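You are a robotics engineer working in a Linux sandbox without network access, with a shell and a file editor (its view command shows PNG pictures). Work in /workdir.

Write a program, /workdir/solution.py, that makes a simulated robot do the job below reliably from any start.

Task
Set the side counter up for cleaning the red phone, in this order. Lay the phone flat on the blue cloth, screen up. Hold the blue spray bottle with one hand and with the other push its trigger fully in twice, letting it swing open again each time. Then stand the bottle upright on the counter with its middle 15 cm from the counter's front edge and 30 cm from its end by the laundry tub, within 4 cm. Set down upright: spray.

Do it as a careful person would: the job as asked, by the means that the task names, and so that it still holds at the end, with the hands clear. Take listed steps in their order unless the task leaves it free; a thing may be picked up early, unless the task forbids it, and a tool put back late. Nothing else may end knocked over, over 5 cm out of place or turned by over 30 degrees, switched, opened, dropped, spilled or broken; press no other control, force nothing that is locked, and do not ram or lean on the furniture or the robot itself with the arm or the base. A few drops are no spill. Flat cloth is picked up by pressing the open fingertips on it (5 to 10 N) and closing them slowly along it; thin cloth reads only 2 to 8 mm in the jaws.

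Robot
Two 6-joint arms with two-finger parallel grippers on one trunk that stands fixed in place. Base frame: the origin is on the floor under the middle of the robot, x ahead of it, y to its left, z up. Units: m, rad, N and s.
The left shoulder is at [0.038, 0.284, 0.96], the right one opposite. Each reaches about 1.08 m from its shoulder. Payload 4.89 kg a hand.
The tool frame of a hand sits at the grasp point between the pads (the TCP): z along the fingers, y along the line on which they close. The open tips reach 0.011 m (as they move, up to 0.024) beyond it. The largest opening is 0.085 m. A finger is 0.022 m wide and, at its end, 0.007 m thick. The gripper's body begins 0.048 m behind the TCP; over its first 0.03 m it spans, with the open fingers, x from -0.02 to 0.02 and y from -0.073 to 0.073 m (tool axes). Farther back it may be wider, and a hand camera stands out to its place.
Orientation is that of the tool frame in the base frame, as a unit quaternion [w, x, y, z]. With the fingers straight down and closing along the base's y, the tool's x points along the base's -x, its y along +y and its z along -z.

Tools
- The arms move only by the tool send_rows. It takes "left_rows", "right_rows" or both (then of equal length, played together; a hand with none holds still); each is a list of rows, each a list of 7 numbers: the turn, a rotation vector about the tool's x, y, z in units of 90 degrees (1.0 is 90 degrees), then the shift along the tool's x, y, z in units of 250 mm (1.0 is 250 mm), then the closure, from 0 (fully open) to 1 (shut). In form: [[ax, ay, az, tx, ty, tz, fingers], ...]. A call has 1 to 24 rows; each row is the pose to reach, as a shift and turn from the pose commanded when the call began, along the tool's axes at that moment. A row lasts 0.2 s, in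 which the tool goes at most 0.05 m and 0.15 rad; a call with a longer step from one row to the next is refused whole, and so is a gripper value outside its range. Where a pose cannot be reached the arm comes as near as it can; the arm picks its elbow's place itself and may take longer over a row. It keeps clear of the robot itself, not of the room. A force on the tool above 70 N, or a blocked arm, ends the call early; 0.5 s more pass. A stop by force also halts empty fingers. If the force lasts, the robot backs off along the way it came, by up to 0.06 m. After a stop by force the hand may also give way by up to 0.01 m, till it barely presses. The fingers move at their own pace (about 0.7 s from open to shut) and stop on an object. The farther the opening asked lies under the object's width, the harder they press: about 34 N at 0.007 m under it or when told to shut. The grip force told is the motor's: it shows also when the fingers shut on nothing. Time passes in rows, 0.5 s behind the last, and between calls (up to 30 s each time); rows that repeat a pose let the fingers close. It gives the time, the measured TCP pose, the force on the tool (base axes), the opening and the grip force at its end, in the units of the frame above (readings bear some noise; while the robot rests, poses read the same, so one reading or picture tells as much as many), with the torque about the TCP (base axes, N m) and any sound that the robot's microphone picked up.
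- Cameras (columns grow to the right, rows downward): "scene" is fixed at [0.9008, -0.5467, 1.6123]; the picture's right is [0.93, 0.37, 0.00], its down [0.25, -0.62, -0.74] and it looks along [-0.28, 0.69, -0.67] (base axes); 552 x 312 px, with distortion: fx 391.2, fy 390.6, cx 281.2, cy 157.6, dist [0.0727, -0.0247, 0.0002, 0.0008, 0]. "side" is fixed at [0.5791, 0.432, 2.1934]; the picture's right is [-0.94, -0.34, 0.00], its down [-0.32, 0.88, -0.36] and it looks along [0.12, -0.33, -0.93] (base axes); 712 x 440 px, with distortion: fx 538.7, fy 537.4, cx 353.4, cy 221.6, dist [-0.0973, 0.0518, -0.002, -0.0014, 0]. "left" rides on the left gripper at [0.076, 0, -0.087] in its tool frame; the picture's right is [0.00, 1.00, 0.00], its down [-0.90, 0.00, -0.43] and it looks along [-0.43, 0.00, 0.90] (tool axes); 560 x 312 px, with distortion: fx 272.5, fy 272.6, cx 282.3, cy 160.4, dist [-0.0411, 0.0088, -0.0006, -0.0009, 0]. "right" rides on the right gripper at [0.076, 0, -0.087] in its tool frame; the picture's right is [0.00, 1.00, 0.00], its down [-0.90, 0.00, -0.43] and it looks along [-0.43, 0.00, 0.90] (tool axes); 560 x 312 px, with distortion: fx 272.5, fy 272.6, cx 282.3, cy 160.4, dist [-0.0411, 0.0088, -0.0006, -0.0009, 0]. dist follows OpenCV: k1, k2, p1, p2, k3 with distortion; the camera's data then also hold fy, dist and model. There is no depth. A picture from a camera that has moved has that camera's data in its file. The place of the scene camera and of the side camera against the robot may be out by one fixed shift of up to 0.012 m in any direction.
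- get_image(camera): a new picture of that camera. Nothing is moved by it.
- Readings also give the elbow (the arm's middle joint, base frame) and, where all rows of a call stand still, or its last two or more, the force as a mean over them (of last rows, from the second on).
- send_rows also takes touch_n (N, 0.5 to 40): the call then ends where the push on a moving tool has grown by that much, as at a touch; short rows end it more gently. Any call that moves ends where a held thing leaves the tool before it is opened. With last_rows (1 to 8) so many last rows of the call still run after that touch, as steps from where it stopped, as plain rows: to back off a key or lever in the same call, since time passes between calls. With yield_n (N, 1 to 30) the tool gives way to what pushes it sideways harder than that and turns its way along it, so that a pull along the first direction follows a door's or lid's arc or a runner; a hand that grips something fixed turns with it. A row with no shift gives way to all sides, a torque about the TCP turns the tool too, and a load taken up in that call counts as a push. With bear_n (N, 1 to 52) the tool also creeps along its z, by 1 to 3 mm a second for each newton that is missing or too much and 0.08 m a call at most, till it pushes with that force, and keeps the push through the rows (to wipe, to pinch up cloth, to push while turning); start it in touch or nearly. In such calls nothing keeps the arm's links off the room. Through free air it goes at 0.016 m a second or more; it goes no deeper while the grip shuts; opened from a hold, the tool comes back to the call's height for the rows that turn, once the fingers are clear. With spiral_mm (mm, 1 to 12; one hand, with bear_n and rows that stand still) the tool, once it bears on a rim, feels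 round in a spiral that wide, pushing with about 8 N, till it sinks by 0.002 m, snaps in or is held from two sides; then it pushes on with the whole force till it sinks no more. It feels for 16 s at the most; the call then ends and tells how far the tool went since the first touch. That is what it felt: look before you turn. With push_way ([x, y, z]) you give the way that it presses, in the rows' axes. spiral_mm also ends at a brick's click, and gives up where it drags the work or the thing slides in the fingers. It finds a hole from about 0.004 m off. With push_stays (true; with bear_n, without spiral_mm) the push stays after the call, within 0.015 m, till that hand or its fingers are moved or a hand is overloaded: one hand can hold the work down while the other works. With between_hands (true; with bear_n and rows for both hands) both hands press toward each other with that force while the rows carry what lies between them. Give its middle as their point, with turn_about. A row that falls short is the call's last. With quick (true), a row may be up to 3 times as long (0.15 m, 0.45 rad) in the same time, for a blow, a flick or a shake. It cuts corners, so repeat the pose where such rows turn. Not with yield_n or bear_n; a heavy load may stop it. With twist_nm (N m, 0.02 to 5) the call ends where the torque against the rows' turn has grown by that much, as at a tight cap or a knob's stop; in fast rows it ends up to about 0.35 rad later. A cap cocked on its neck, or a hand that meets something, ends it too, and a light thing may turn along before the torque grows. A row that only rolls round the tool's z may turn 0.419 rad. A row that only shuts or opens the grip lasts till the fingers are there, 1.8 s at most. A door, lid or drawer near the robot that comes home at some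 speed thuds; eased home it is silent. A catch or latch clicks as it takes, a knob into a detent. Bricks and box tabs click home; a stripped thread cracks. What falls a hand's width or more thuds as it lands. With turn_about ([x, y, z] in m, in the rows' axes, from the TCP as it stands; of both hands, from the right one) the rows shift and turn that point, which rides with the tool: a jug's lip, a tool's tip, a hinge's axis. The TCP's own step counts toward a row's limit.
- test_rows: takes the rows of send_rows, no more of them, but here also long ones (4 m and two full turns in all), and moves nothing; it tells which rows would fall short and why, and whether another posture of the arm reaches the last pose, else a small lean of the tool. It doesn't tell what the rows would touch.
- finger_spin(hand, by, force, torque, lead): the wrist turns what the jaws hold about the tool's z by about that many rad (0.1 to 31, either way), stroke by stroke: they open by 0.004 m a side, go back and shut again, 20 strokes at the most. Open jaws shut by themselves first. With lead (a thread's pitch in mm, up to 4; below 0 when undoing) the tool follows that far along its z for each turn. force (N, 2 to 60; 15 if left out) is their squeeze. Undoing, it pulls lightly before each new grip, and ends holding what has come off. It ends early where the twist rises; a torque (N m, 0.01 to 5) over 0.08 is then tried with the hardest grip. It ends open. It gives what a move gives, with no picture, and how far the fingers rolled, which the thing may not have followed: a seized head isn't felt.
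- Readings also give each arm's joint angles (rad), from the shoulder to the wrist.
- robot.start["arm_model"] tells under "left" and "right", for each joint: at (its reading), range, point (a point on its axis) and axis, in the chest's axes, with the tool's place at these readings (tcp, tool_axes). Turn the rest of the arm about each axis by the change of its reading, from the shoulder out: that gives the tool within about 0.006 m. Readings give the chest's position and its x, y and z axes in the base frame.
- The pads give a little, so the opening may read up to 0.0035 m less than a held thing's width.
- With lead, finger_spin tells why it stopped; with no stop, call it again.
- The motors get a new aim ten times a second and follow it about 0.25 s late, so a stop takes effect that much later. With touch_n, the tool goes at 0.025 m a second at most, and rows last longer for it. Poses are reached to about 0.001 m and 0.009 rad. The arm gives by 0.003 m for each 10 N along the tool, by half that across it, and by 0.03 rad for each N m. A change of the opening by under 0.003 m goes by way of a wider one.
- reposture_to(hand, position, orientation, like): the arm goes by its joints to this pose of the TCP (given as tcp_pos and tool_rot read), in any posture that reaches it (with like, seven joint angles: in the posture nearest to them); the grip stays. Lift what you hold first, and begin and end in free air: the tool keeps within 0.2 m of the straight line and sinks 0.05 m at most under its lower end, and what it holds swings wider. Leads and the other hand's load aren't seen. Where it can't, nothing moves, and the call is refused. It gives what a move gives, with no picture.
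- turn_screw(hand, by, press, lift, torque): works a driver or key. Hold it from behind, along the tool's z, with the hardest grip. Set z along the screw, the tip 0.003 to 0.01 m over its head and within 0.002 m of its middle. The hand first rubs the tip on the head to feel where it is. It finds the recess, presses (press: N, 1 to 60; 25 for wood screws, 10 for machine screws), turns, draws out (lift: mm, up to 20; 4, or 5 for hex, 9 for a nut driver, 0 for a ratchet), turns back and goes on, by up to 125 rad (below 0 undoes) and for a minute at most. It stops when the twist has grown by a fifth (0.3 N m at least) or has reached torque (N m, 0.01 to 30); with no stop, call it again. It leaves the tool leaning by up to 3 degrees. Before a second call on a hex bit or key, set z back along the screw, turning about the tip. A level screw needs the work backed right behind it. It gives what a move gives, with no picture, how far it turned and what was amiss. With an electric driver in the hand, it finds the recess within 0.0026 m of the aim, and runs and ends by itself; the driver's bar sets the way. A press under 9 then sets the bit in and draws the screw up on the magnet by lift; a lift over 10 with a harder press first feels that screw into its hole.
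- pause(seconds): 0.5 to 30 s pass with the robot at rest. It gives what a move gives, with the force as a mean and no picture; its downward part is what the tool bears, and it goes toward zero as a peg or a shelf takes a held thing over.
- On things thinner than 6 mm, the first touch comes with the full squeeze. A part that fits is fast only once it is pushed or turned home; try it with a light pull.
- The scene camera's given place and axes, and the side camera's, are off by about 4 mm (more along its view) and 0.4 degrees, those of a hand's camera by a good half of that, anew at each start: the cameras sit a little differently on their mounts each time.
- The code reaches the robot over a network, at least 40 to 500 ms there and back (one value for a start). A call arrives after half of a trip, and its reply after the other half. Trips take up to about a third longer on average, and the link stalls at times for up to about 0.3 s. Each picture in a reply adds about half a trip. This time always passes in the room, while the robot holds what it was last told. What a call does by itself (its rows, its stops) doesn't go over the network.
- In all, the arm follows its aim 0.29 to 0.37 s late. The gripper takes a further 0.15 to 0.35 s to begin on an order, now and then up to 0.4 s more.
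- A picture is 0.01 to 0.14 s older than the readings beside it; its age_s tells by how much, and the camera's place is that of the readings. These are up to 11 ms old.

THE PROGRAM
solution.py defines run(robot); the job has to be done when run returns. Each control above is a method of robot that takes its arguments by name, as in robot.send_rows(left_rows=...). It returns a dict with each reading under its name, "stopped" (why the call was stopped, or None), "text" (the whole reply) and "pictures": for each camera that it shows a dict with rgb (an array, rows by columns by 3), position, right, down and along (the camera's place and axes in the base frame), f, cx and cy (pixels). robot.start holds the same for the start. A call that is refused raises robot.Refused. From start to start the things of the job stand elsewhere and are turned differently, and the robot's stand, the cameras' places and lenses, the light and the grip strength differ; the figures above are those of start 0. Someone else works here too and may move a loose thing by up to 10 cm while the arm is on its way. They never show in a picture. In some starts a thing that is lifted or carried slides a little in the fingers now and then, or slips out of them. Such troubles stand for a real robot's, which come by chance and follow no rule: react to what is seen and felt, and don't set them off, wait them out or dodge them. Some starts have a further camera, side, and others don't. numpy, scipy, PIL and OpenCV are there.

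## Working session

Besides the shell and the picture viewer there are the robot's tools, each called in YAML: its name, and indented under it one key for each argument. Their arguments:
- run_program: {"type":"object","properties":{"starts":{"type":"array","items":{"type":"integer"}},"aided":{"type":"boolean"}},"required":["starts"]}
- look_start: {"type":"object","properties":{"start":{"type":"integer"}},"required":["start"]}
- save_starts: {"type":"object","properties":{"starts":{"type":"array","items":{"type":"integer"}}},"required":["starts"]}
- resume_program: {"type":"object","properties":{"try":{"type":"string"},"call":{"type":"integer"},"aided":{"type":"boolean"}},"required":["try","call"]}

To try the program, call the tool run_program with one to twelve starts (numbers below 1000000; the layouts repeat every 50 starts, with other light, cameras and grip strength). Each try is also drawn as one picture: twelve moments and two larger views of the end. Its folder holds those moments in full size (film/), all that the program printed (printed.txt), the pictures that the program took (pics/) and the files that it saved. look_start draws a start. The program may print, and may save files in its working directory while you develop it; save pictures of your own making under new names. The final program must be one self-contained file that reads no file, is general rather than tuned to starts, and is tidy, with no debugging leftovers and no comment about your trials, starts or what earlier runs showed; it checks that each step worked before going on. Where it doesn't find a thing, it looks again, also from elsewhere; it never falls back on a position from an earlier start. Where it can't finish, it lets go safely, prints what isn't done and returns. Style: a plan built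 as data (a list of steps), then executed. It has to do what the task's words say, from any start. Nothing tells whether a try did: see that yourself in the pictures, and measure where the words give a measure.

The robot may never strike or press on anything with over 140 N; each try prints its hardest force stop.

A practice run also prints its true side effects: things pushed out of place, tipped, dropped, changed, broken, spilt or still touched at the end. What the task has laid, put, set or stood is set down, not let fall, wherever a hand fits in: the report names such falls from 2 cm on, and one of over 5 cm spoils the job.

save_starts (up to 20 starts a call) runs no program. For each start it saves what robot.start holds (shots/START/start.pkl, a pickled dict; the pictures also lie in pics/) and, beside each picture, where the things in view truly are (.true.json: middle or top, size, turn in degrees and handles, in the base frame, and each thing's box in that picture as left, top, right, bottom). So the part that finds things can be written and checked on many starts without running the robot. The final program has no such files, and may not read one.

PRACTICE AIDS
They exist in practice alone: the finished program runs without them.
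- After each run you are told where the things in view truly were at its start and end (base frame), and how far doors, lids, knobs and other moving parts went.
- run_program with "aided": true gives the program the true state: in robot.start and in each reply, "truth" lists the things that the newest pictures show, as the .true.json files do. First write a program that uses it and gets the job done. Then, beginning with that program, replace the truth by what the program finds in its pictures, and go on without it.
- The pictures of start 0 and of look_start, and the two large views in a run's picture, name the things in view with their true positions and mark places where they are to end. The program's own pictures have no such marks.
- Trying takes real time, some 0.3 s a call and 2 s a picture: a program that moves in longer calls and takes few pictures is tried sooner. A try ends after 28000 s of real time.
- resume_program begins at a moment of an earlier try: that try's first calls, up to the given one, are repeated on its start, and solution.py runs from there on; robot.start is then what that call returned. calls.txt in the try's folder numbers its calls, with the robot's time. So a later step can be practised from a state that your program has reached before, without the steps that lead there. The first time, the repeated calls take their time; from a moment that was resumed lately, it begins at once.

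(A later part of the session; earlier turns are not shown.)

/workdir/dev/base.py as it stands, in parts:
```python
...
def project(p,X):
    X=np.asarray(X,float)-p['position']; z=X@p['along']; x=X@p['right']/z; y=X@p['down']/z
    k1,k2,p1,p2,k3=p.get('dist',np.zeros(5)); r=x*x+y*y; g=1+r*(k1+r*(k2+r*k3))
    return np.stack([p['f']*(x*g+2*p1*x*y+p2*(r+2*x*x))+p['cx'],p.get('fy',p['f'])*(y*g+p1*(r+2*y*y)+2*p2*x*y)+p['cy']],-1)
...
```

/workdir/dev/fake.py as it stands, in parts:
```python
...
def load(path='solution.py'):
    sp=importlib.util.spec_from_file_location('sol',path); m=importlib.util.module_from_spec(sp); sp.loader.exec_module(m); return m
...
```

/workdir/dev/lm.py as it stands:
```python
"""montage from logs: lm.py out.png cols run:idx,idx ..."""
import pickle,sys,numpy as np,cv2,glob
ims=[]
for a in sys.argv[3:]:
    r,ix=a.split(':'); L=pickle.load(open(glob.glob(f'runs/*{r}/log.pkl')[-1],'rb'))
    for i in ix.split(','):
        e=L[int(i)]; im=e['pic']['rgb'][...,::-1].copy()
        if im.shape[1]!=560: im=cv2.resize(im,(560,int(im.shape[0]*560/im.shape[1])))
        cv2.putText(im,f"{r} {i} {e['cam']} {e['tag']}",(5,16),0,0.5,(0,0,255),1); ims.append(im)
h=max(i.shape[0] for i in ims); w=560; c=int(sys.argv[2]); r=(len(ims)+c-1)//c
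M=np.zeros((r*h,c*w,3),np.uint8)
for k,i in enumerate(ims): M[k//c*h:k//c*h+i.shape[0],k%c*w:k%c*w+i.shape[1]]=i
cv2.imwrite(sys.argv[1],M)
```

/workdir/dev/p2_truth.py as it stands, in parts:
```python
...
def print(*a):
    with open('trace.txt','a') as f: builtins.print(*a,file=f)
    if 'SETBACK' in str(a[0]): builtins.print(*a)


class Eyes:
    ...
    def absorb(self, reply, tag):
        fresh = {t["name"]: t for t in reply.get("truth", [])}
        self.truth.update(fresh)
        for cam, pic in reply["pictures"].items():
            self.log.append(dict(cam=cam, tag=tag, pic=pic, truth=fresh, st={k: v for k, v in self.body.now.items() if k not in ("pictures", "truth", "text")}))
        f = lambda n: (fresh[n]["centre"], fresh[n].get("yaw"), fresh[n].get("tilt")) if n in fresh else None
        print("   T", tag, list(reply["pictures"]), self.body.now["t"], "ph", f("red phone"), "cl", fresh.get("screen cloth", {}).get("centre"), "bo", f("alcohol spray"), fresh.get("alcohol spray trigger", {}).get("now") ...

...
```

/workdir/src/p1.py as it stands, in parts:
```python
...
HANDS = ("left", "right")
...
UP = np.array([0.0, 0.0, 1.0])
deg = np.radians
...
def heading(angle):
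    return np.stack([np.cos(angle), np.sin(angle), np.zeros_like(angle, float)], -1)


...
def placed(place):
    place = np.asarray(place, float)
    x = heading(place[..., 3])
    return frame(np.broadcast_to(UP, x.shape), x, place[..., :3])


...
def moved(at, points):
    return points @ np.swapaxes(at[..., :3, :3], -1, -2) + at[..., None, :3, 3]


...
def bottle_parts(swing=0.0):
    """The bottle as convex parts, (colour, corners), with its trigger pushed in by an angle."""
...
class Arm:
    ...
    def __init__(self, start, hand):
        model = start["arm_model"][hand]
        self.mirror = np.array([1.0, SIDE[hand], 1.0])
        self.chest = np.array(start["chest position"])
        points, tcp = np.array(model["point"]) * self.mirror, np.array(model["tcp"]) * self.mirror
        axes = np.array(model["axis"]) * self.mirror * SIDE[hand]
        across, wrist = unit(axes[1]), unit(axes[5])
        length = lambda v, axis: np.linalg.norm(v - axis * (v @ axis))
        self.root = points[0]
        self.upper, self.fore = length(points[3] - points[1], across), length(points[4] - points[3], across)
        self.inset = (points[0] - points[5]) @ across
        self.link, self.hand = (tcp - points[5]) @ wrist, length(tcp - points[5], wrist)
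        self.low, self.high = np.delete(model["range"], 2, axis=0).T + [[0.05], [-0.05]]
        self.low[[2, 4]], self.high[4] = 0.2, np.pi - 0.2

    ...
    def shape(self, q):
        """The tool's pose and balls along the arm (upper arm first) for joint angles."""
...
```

View /workdir/dev/m1.png

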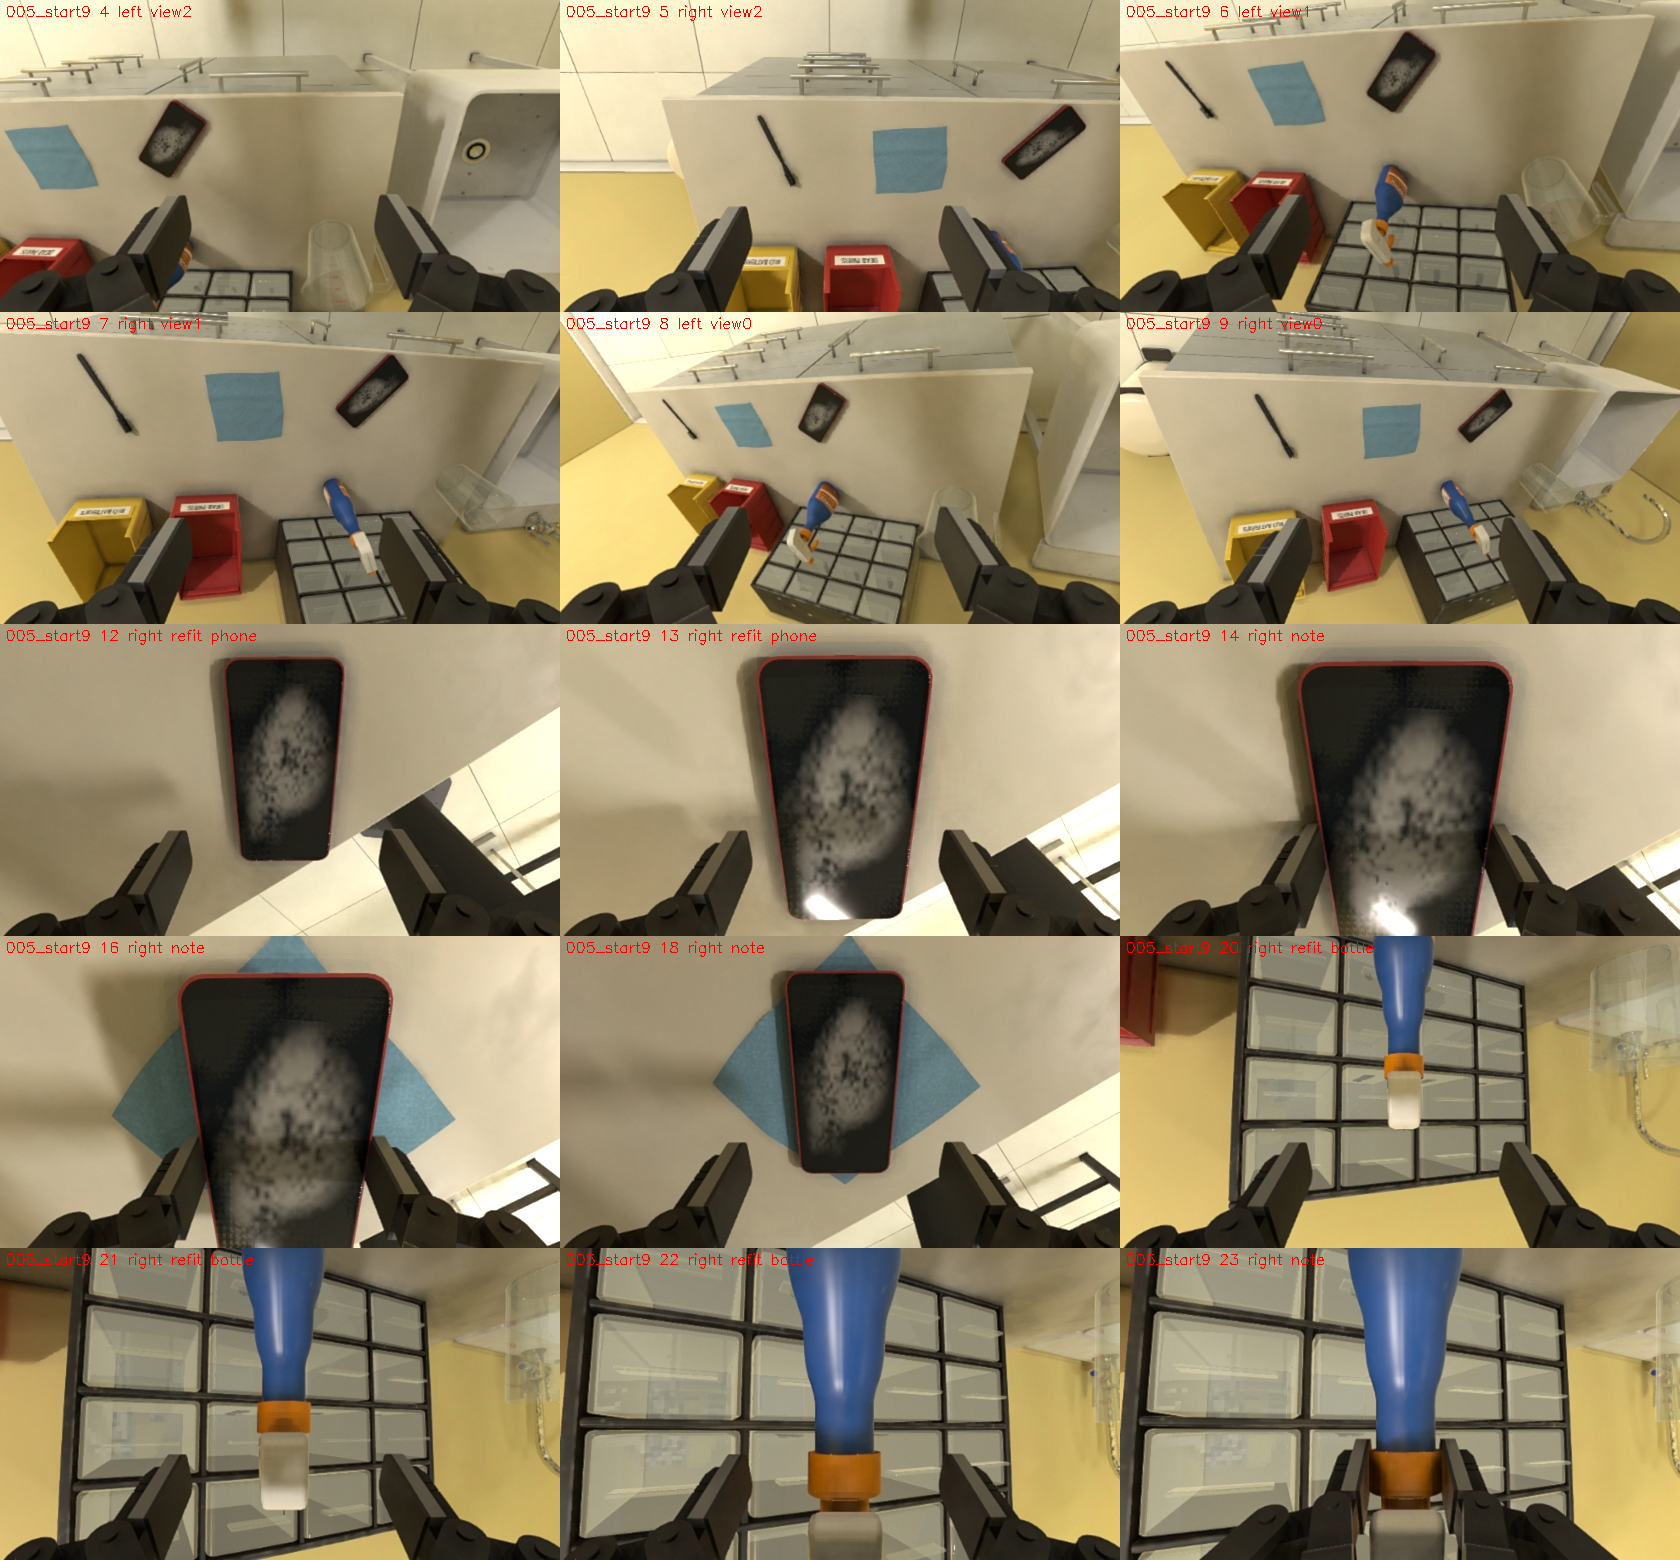

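```bash
cd /workdir && python3 dev/lm.py dev/m1.png 3 005_start9:26,27,35 005_start10:27,34,9 004_start4:21,22,8 005_start5:20,21,4 && grep -h "refit phone" runs/005_start6/trace.txt runs/005_start11/trace.txt | cut -c1-100
```

```text
   T refit phone ['right'] 19.2 ph ([0.759, 0.086, 0.9], -22.0, 0) cl [0.722, -0.166, 0.897] bo ([0.
   T refit phone ['right'] 21.6 ph ([0.726, 0.156, 0.9], -19.0, 0) cl [0.722, -0.166, 0.897] bo ([0.
   T refit phone ['right'] 18.0 ph ([0.781, 0.021, 0.9], 43.0, 0) cl [0.722, -0.216, 0.897] bo ([0.9
   T refit phone ['right'] 19.5 ph ([0.762, 0.083, 0.9], 39.0, 0) cl [0.722, -0.216, 0.897] bo ([0.9
```

View /workdir/dev/m1.png

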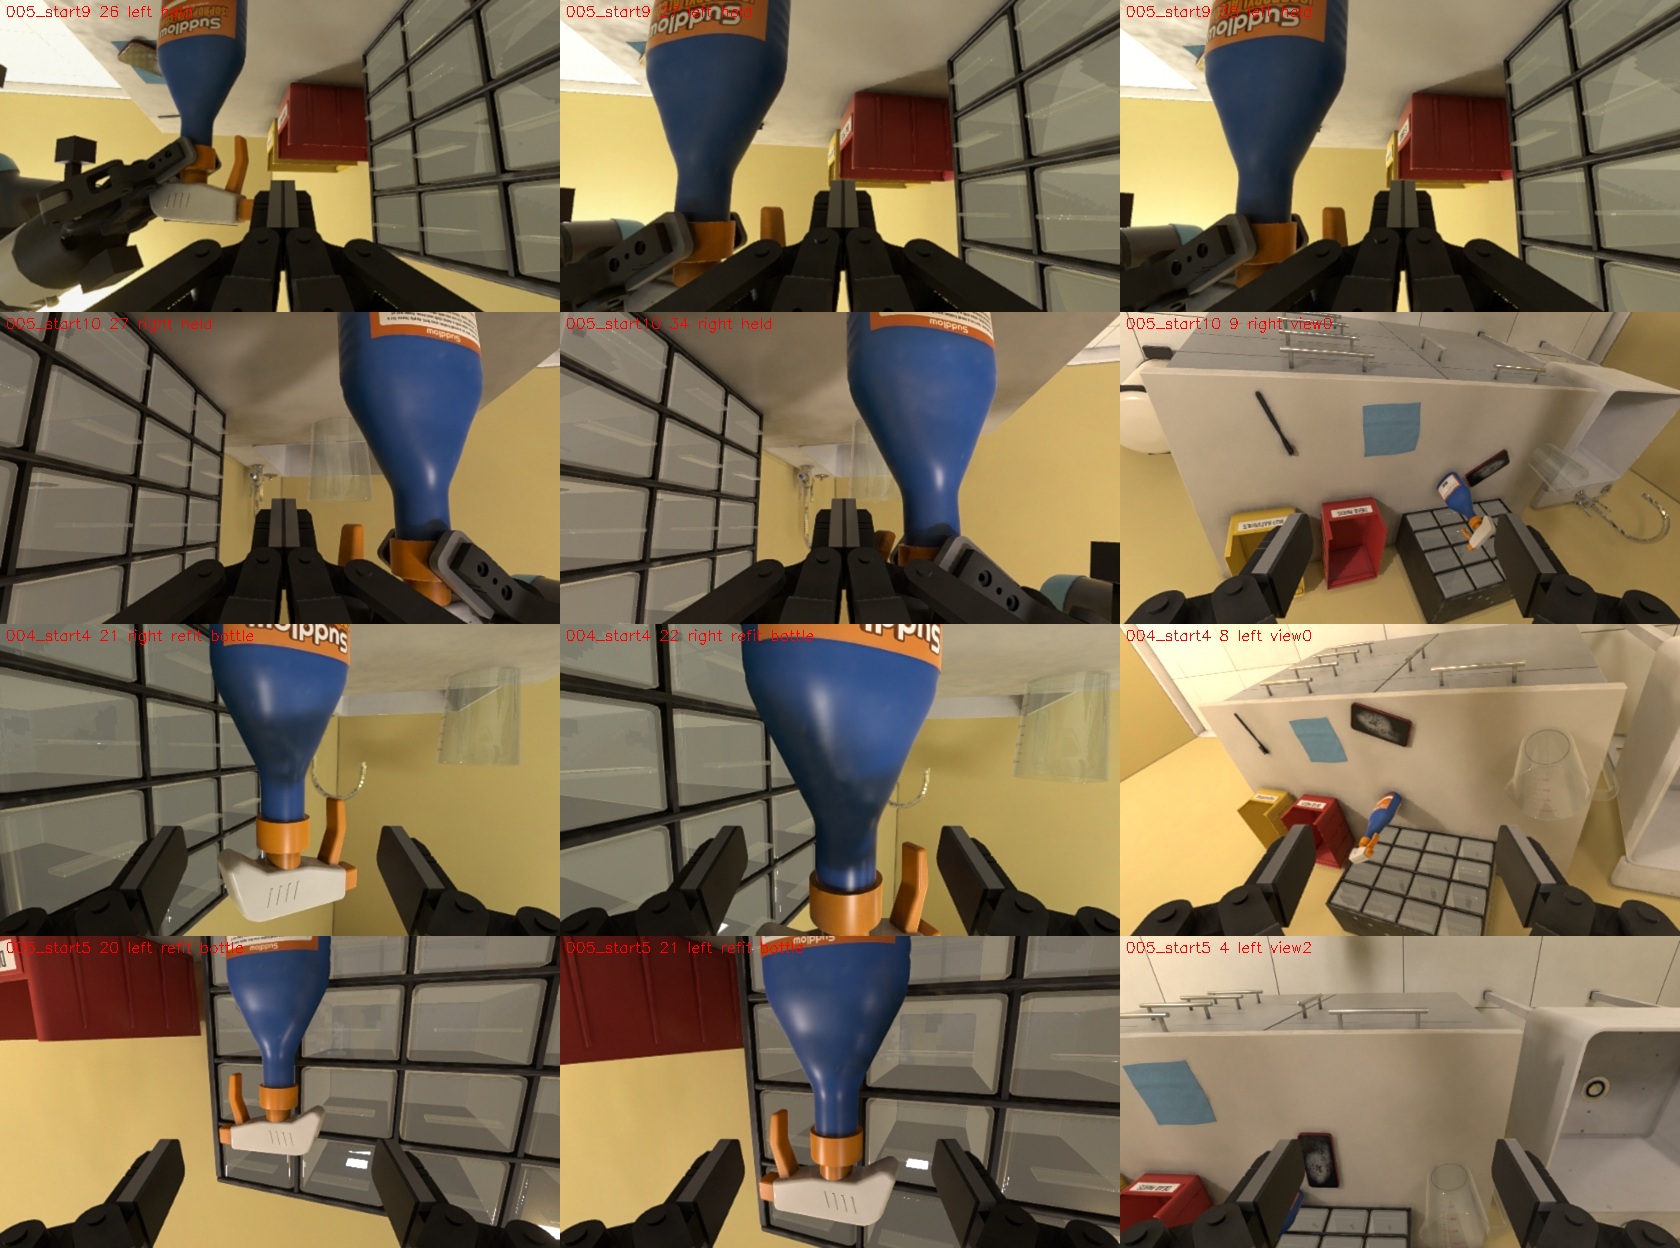

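```bash
cd /workdir && export OMP_NUM_THREADS=1 OPENBLAS_NUM_THREADS=1 && cat > dev/cs.py <<'E'
import pickle,glob,sys,numpy as np,cv2
sys.path.insert(0,'dev'); from base import project
exec(open('src/p1.py').read())
import matplotlib; matplotlib.use('Agg'); import matplotlib.pyplot as plt
def bpose(t):
    yaw=deg(t['yaw']+180); return placed(np.append(np.array(t['centre'])-0.0095*heading(yaw)-0.1122*UP,yaw))
S={}
for r in sorted(glob.glob('runs/00[45]*/log.pkl')):
    L=pickle.load(open(r,'rb')); W={}
    for e in L:
        if e['cam'] not in HANDS: continue
        p=e['pic']; im=p['rgb'].astype(float)+4
        if e['tag']=='view2':
            g=np.array([(x,y,0.896) for x in np.arange(0.62,0.85,0.01) for y in np.arange(-0.4,0.4,0.01)]); uv=project(p,g).round().astype(int); ok=(uv[:,0]>0)&(uv[:,0]<560)&(uv[:,1]>0)&(uv[:,1]<190)
            W[e['cam']]=np.median(im[uv[ok,1],uv[ok,0]],0); print(r,e['cam'],W[e['cam']])
        if e['cam'] not in W or 'alcohol spray' not in e['truth'] or e['tag'] not in('view1','refit bottle','view0'): continue
        B=bpose(e['truth']['alcohol spray']); lab=np.zeros(im.shape[:2],np.uint8); names=['bg','blue','label','orange','white']
        parts=[(c,moved(B,q)) for c,q in bottle_parts()]; parts.sort(key=lambda a:-np.linalg.norm(a[1].mean(0)-p['position']))
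        for c,q in parts: cv2.fillConvexPoly(lab,cv2.convexHull(project(p,q).round().astype(np.int32)),names.index(c))
        n=im/W[e['cam']]; lab[200:,:200]=9; lab[200:,365:]=9
        for i,c in enumerate(names):
            m=cv2.erode((lab==i).astype(np.uint8),np.ones((5,5) if 'view' in e['tag'] else (11,11)))>0
            v=n[m]
            if len(v): S.setdefault(c,[]).append(v[np.random.permutation(len(v))[:(1500 if i==0 else 200)]])
        if 'screen cloth' in e['truth'] and e['tag']=='view1':
            c=np.array(e['truth']['screen cloth']['centre']); g=c+np.random.uniform(-0.05,0.05,(200,3))*[1,1,0]; uv=project(p,g).round().astype(int); S.setdefault('cloth',[]).append(n[uv[:,1],uv[:,0]])
f,a=plt.subplots(1,2,figsize=(16,8))
for c,col in(('bg','0.6'),('blue','b'),('orange','r'),('white','g'),('cloth','c')):
    v=np.log(np.vstack(S[c])); a[0].plot(v[:,0]-v[:,1],v[:,2]-v[:,1],'.',ms=1,color=col); a[1].plot(v[:,2]-v[:,0],v[:,1],'.',ms=1,color=col)
a[0].set_xlabel('R/G');a[0].set_ylabel('B/G');a[1].set_xlabel('B/R');a[1].set_ylabel('G');a[0].grid();a[1].grid();plt.tight_layout();plt.savefig('dev/m1.png',dpi=80)
E
python3 dev/cs.py
```

```text
Traceback (most recent call last):
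  File "/workdir/dev/cs.py", line 4, in <module>
    import matplotlib; matplotlib.use('Agg'); import matplotlib.pyplot as plt
    ^^^^^^^^^^^^^^^^^
ModuleNotFoundError: No module named 'matplotlib'
```

```bash
cd /workdir && export OMP_NUM_THREADS=1 OPENBLAS_NUM_THREADS=1 && python3 - <<'E'
s=open('dev/cs.py').read().replace("import matplotlib; matplotlib.use('Agg'); import matplotlib.pyplot as plt\n","")
s=s[:s.index("f,a=plt")]+'''
M=np.full((700,1400,3),255,np.uint8)
f=lambda x,y,k:(np.clip(350+x*150,0,699).astype(int)+700*k,np.clip(350-y*150,0,699).astype(int))
for k in (0,1):
  for g in np.arange(-2,2.1,0.5):
    x,y=f(np.array(g),np.array(g),k); M[:,x]=225; M[y,:]=225; cv2.putText(M,str(g),(int(x),690),0,0.4,0); cv2.putText(M,str(g),(700*k+2,int(y)),0,0.4,0)
for c,col in(('bg',(150,150,150)),('blue',(255,0,0)),('orange',(0,0,255)),('white',(0,160,0)),('cloth',(200,200,0))):
    v=np.log(np.vstack(S[c])); x,y=f(v[:,0]-v[:,1],v[:,2]-v[:,1],0); M[y,x]=col; x,y=f(v[:,2]-v[:,0],v[:,1]+0.7,1); M[y,x]=col
cv2.putText(M,'x R/G, y B/G',(50,20),0,0.6,0); cv2.putText(M,'x B/R, y G+0.7',(750,20),0,0.6,0)
cv2.imwrite('dev/m1.png',M)
'''
open('dev/cs.py','w').write(s)
E
python3 dev/cs.py | awk '{print $1,$2,$3,$4,$5,$6}' | sed 's/runs.//;s/.log.pkl//'
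```

```text
004_start1 left [151. 134. 109.] 
004_start1 right [126. 114. 93.] 
004_start4 left [169. 146. 119.] 
004_start4 right [140. 127. 107.] 
005_start10 left [156. 139. 114.] 
005_start10 right [130. 114. 96.] 
005_start11 left [135. 123. 100.] 
005_start11 right [135. 120. 97.] 
005_start2 left [134. 120. 96.] 
005_start2 right [102. 92. 75.] 
005_start5 left [163. 143. 119.] 
005_start5 right [115. 101. 85.] 
005_start6 left [147. 132. 106.] 
005_start6 right [149. 129. 101.] 
005_start7 left [160. 150. 127.] 
005_start7 right [152. 144. 119.] 
005_start8 left [125.5 120. 112. ]
005_start8 right [120. 111. 92.] 
005_start9 left [152. 141. 122.] 
005_start9 right [168. 153. 126.] 
```

View /workdir/dev/m1.png

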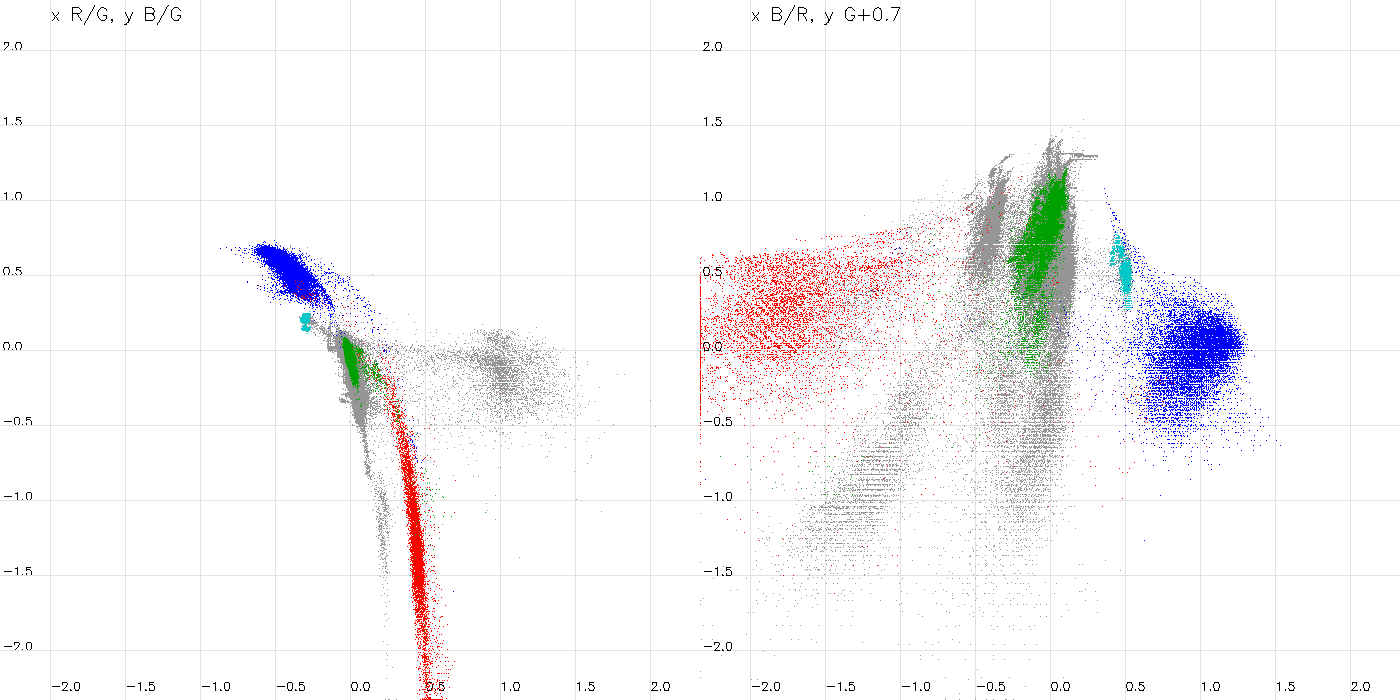

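```bash
cd /workdir && export OMP_NUM_THREADS=1 OPENBLAS_NUM_THREADS=1 && cat > dev/ed.py <<'E'
import pickle,glob,sys,numpy as np,cv2
sys.path.insert(0,'dev'); from base import project
rows=[]
for r in ['runs/005_start5','runs/005_start2','runs/004_start4','runs/005_start11']:
    L=pickle.load(open(r+'/log.pkl','rb')); ims=[]; dy=L[0]['truth']['side counter']['top'][1]-0.13
    for i in (4,6,8,7,9):
        p=L[i]['pic']; X,Y=np.meshgrid(np.arange(0.5,1.0,0.002),np.arange(0.15,0.75,0.002)+dy,indexing='ij'); uv=project(p,np.stack([X,Y,X*0+0.896],-1)).astype(np.float32)
        im=cv2.remap(p['rgb'],uv[...,0],uv[...,1],1)[...,::-1].copy(); im[50,:8]=(0,0,255); im[:8,180]=(0,0,255); im[-8:,180]=(0,0,255); ims.append(im)
    rows.append(np.hstack(ims))
cv2.imwrite('dev/m1.png',np.vstack(rows))
E
python3 dev/ed.py
```

```text
(no output)
```

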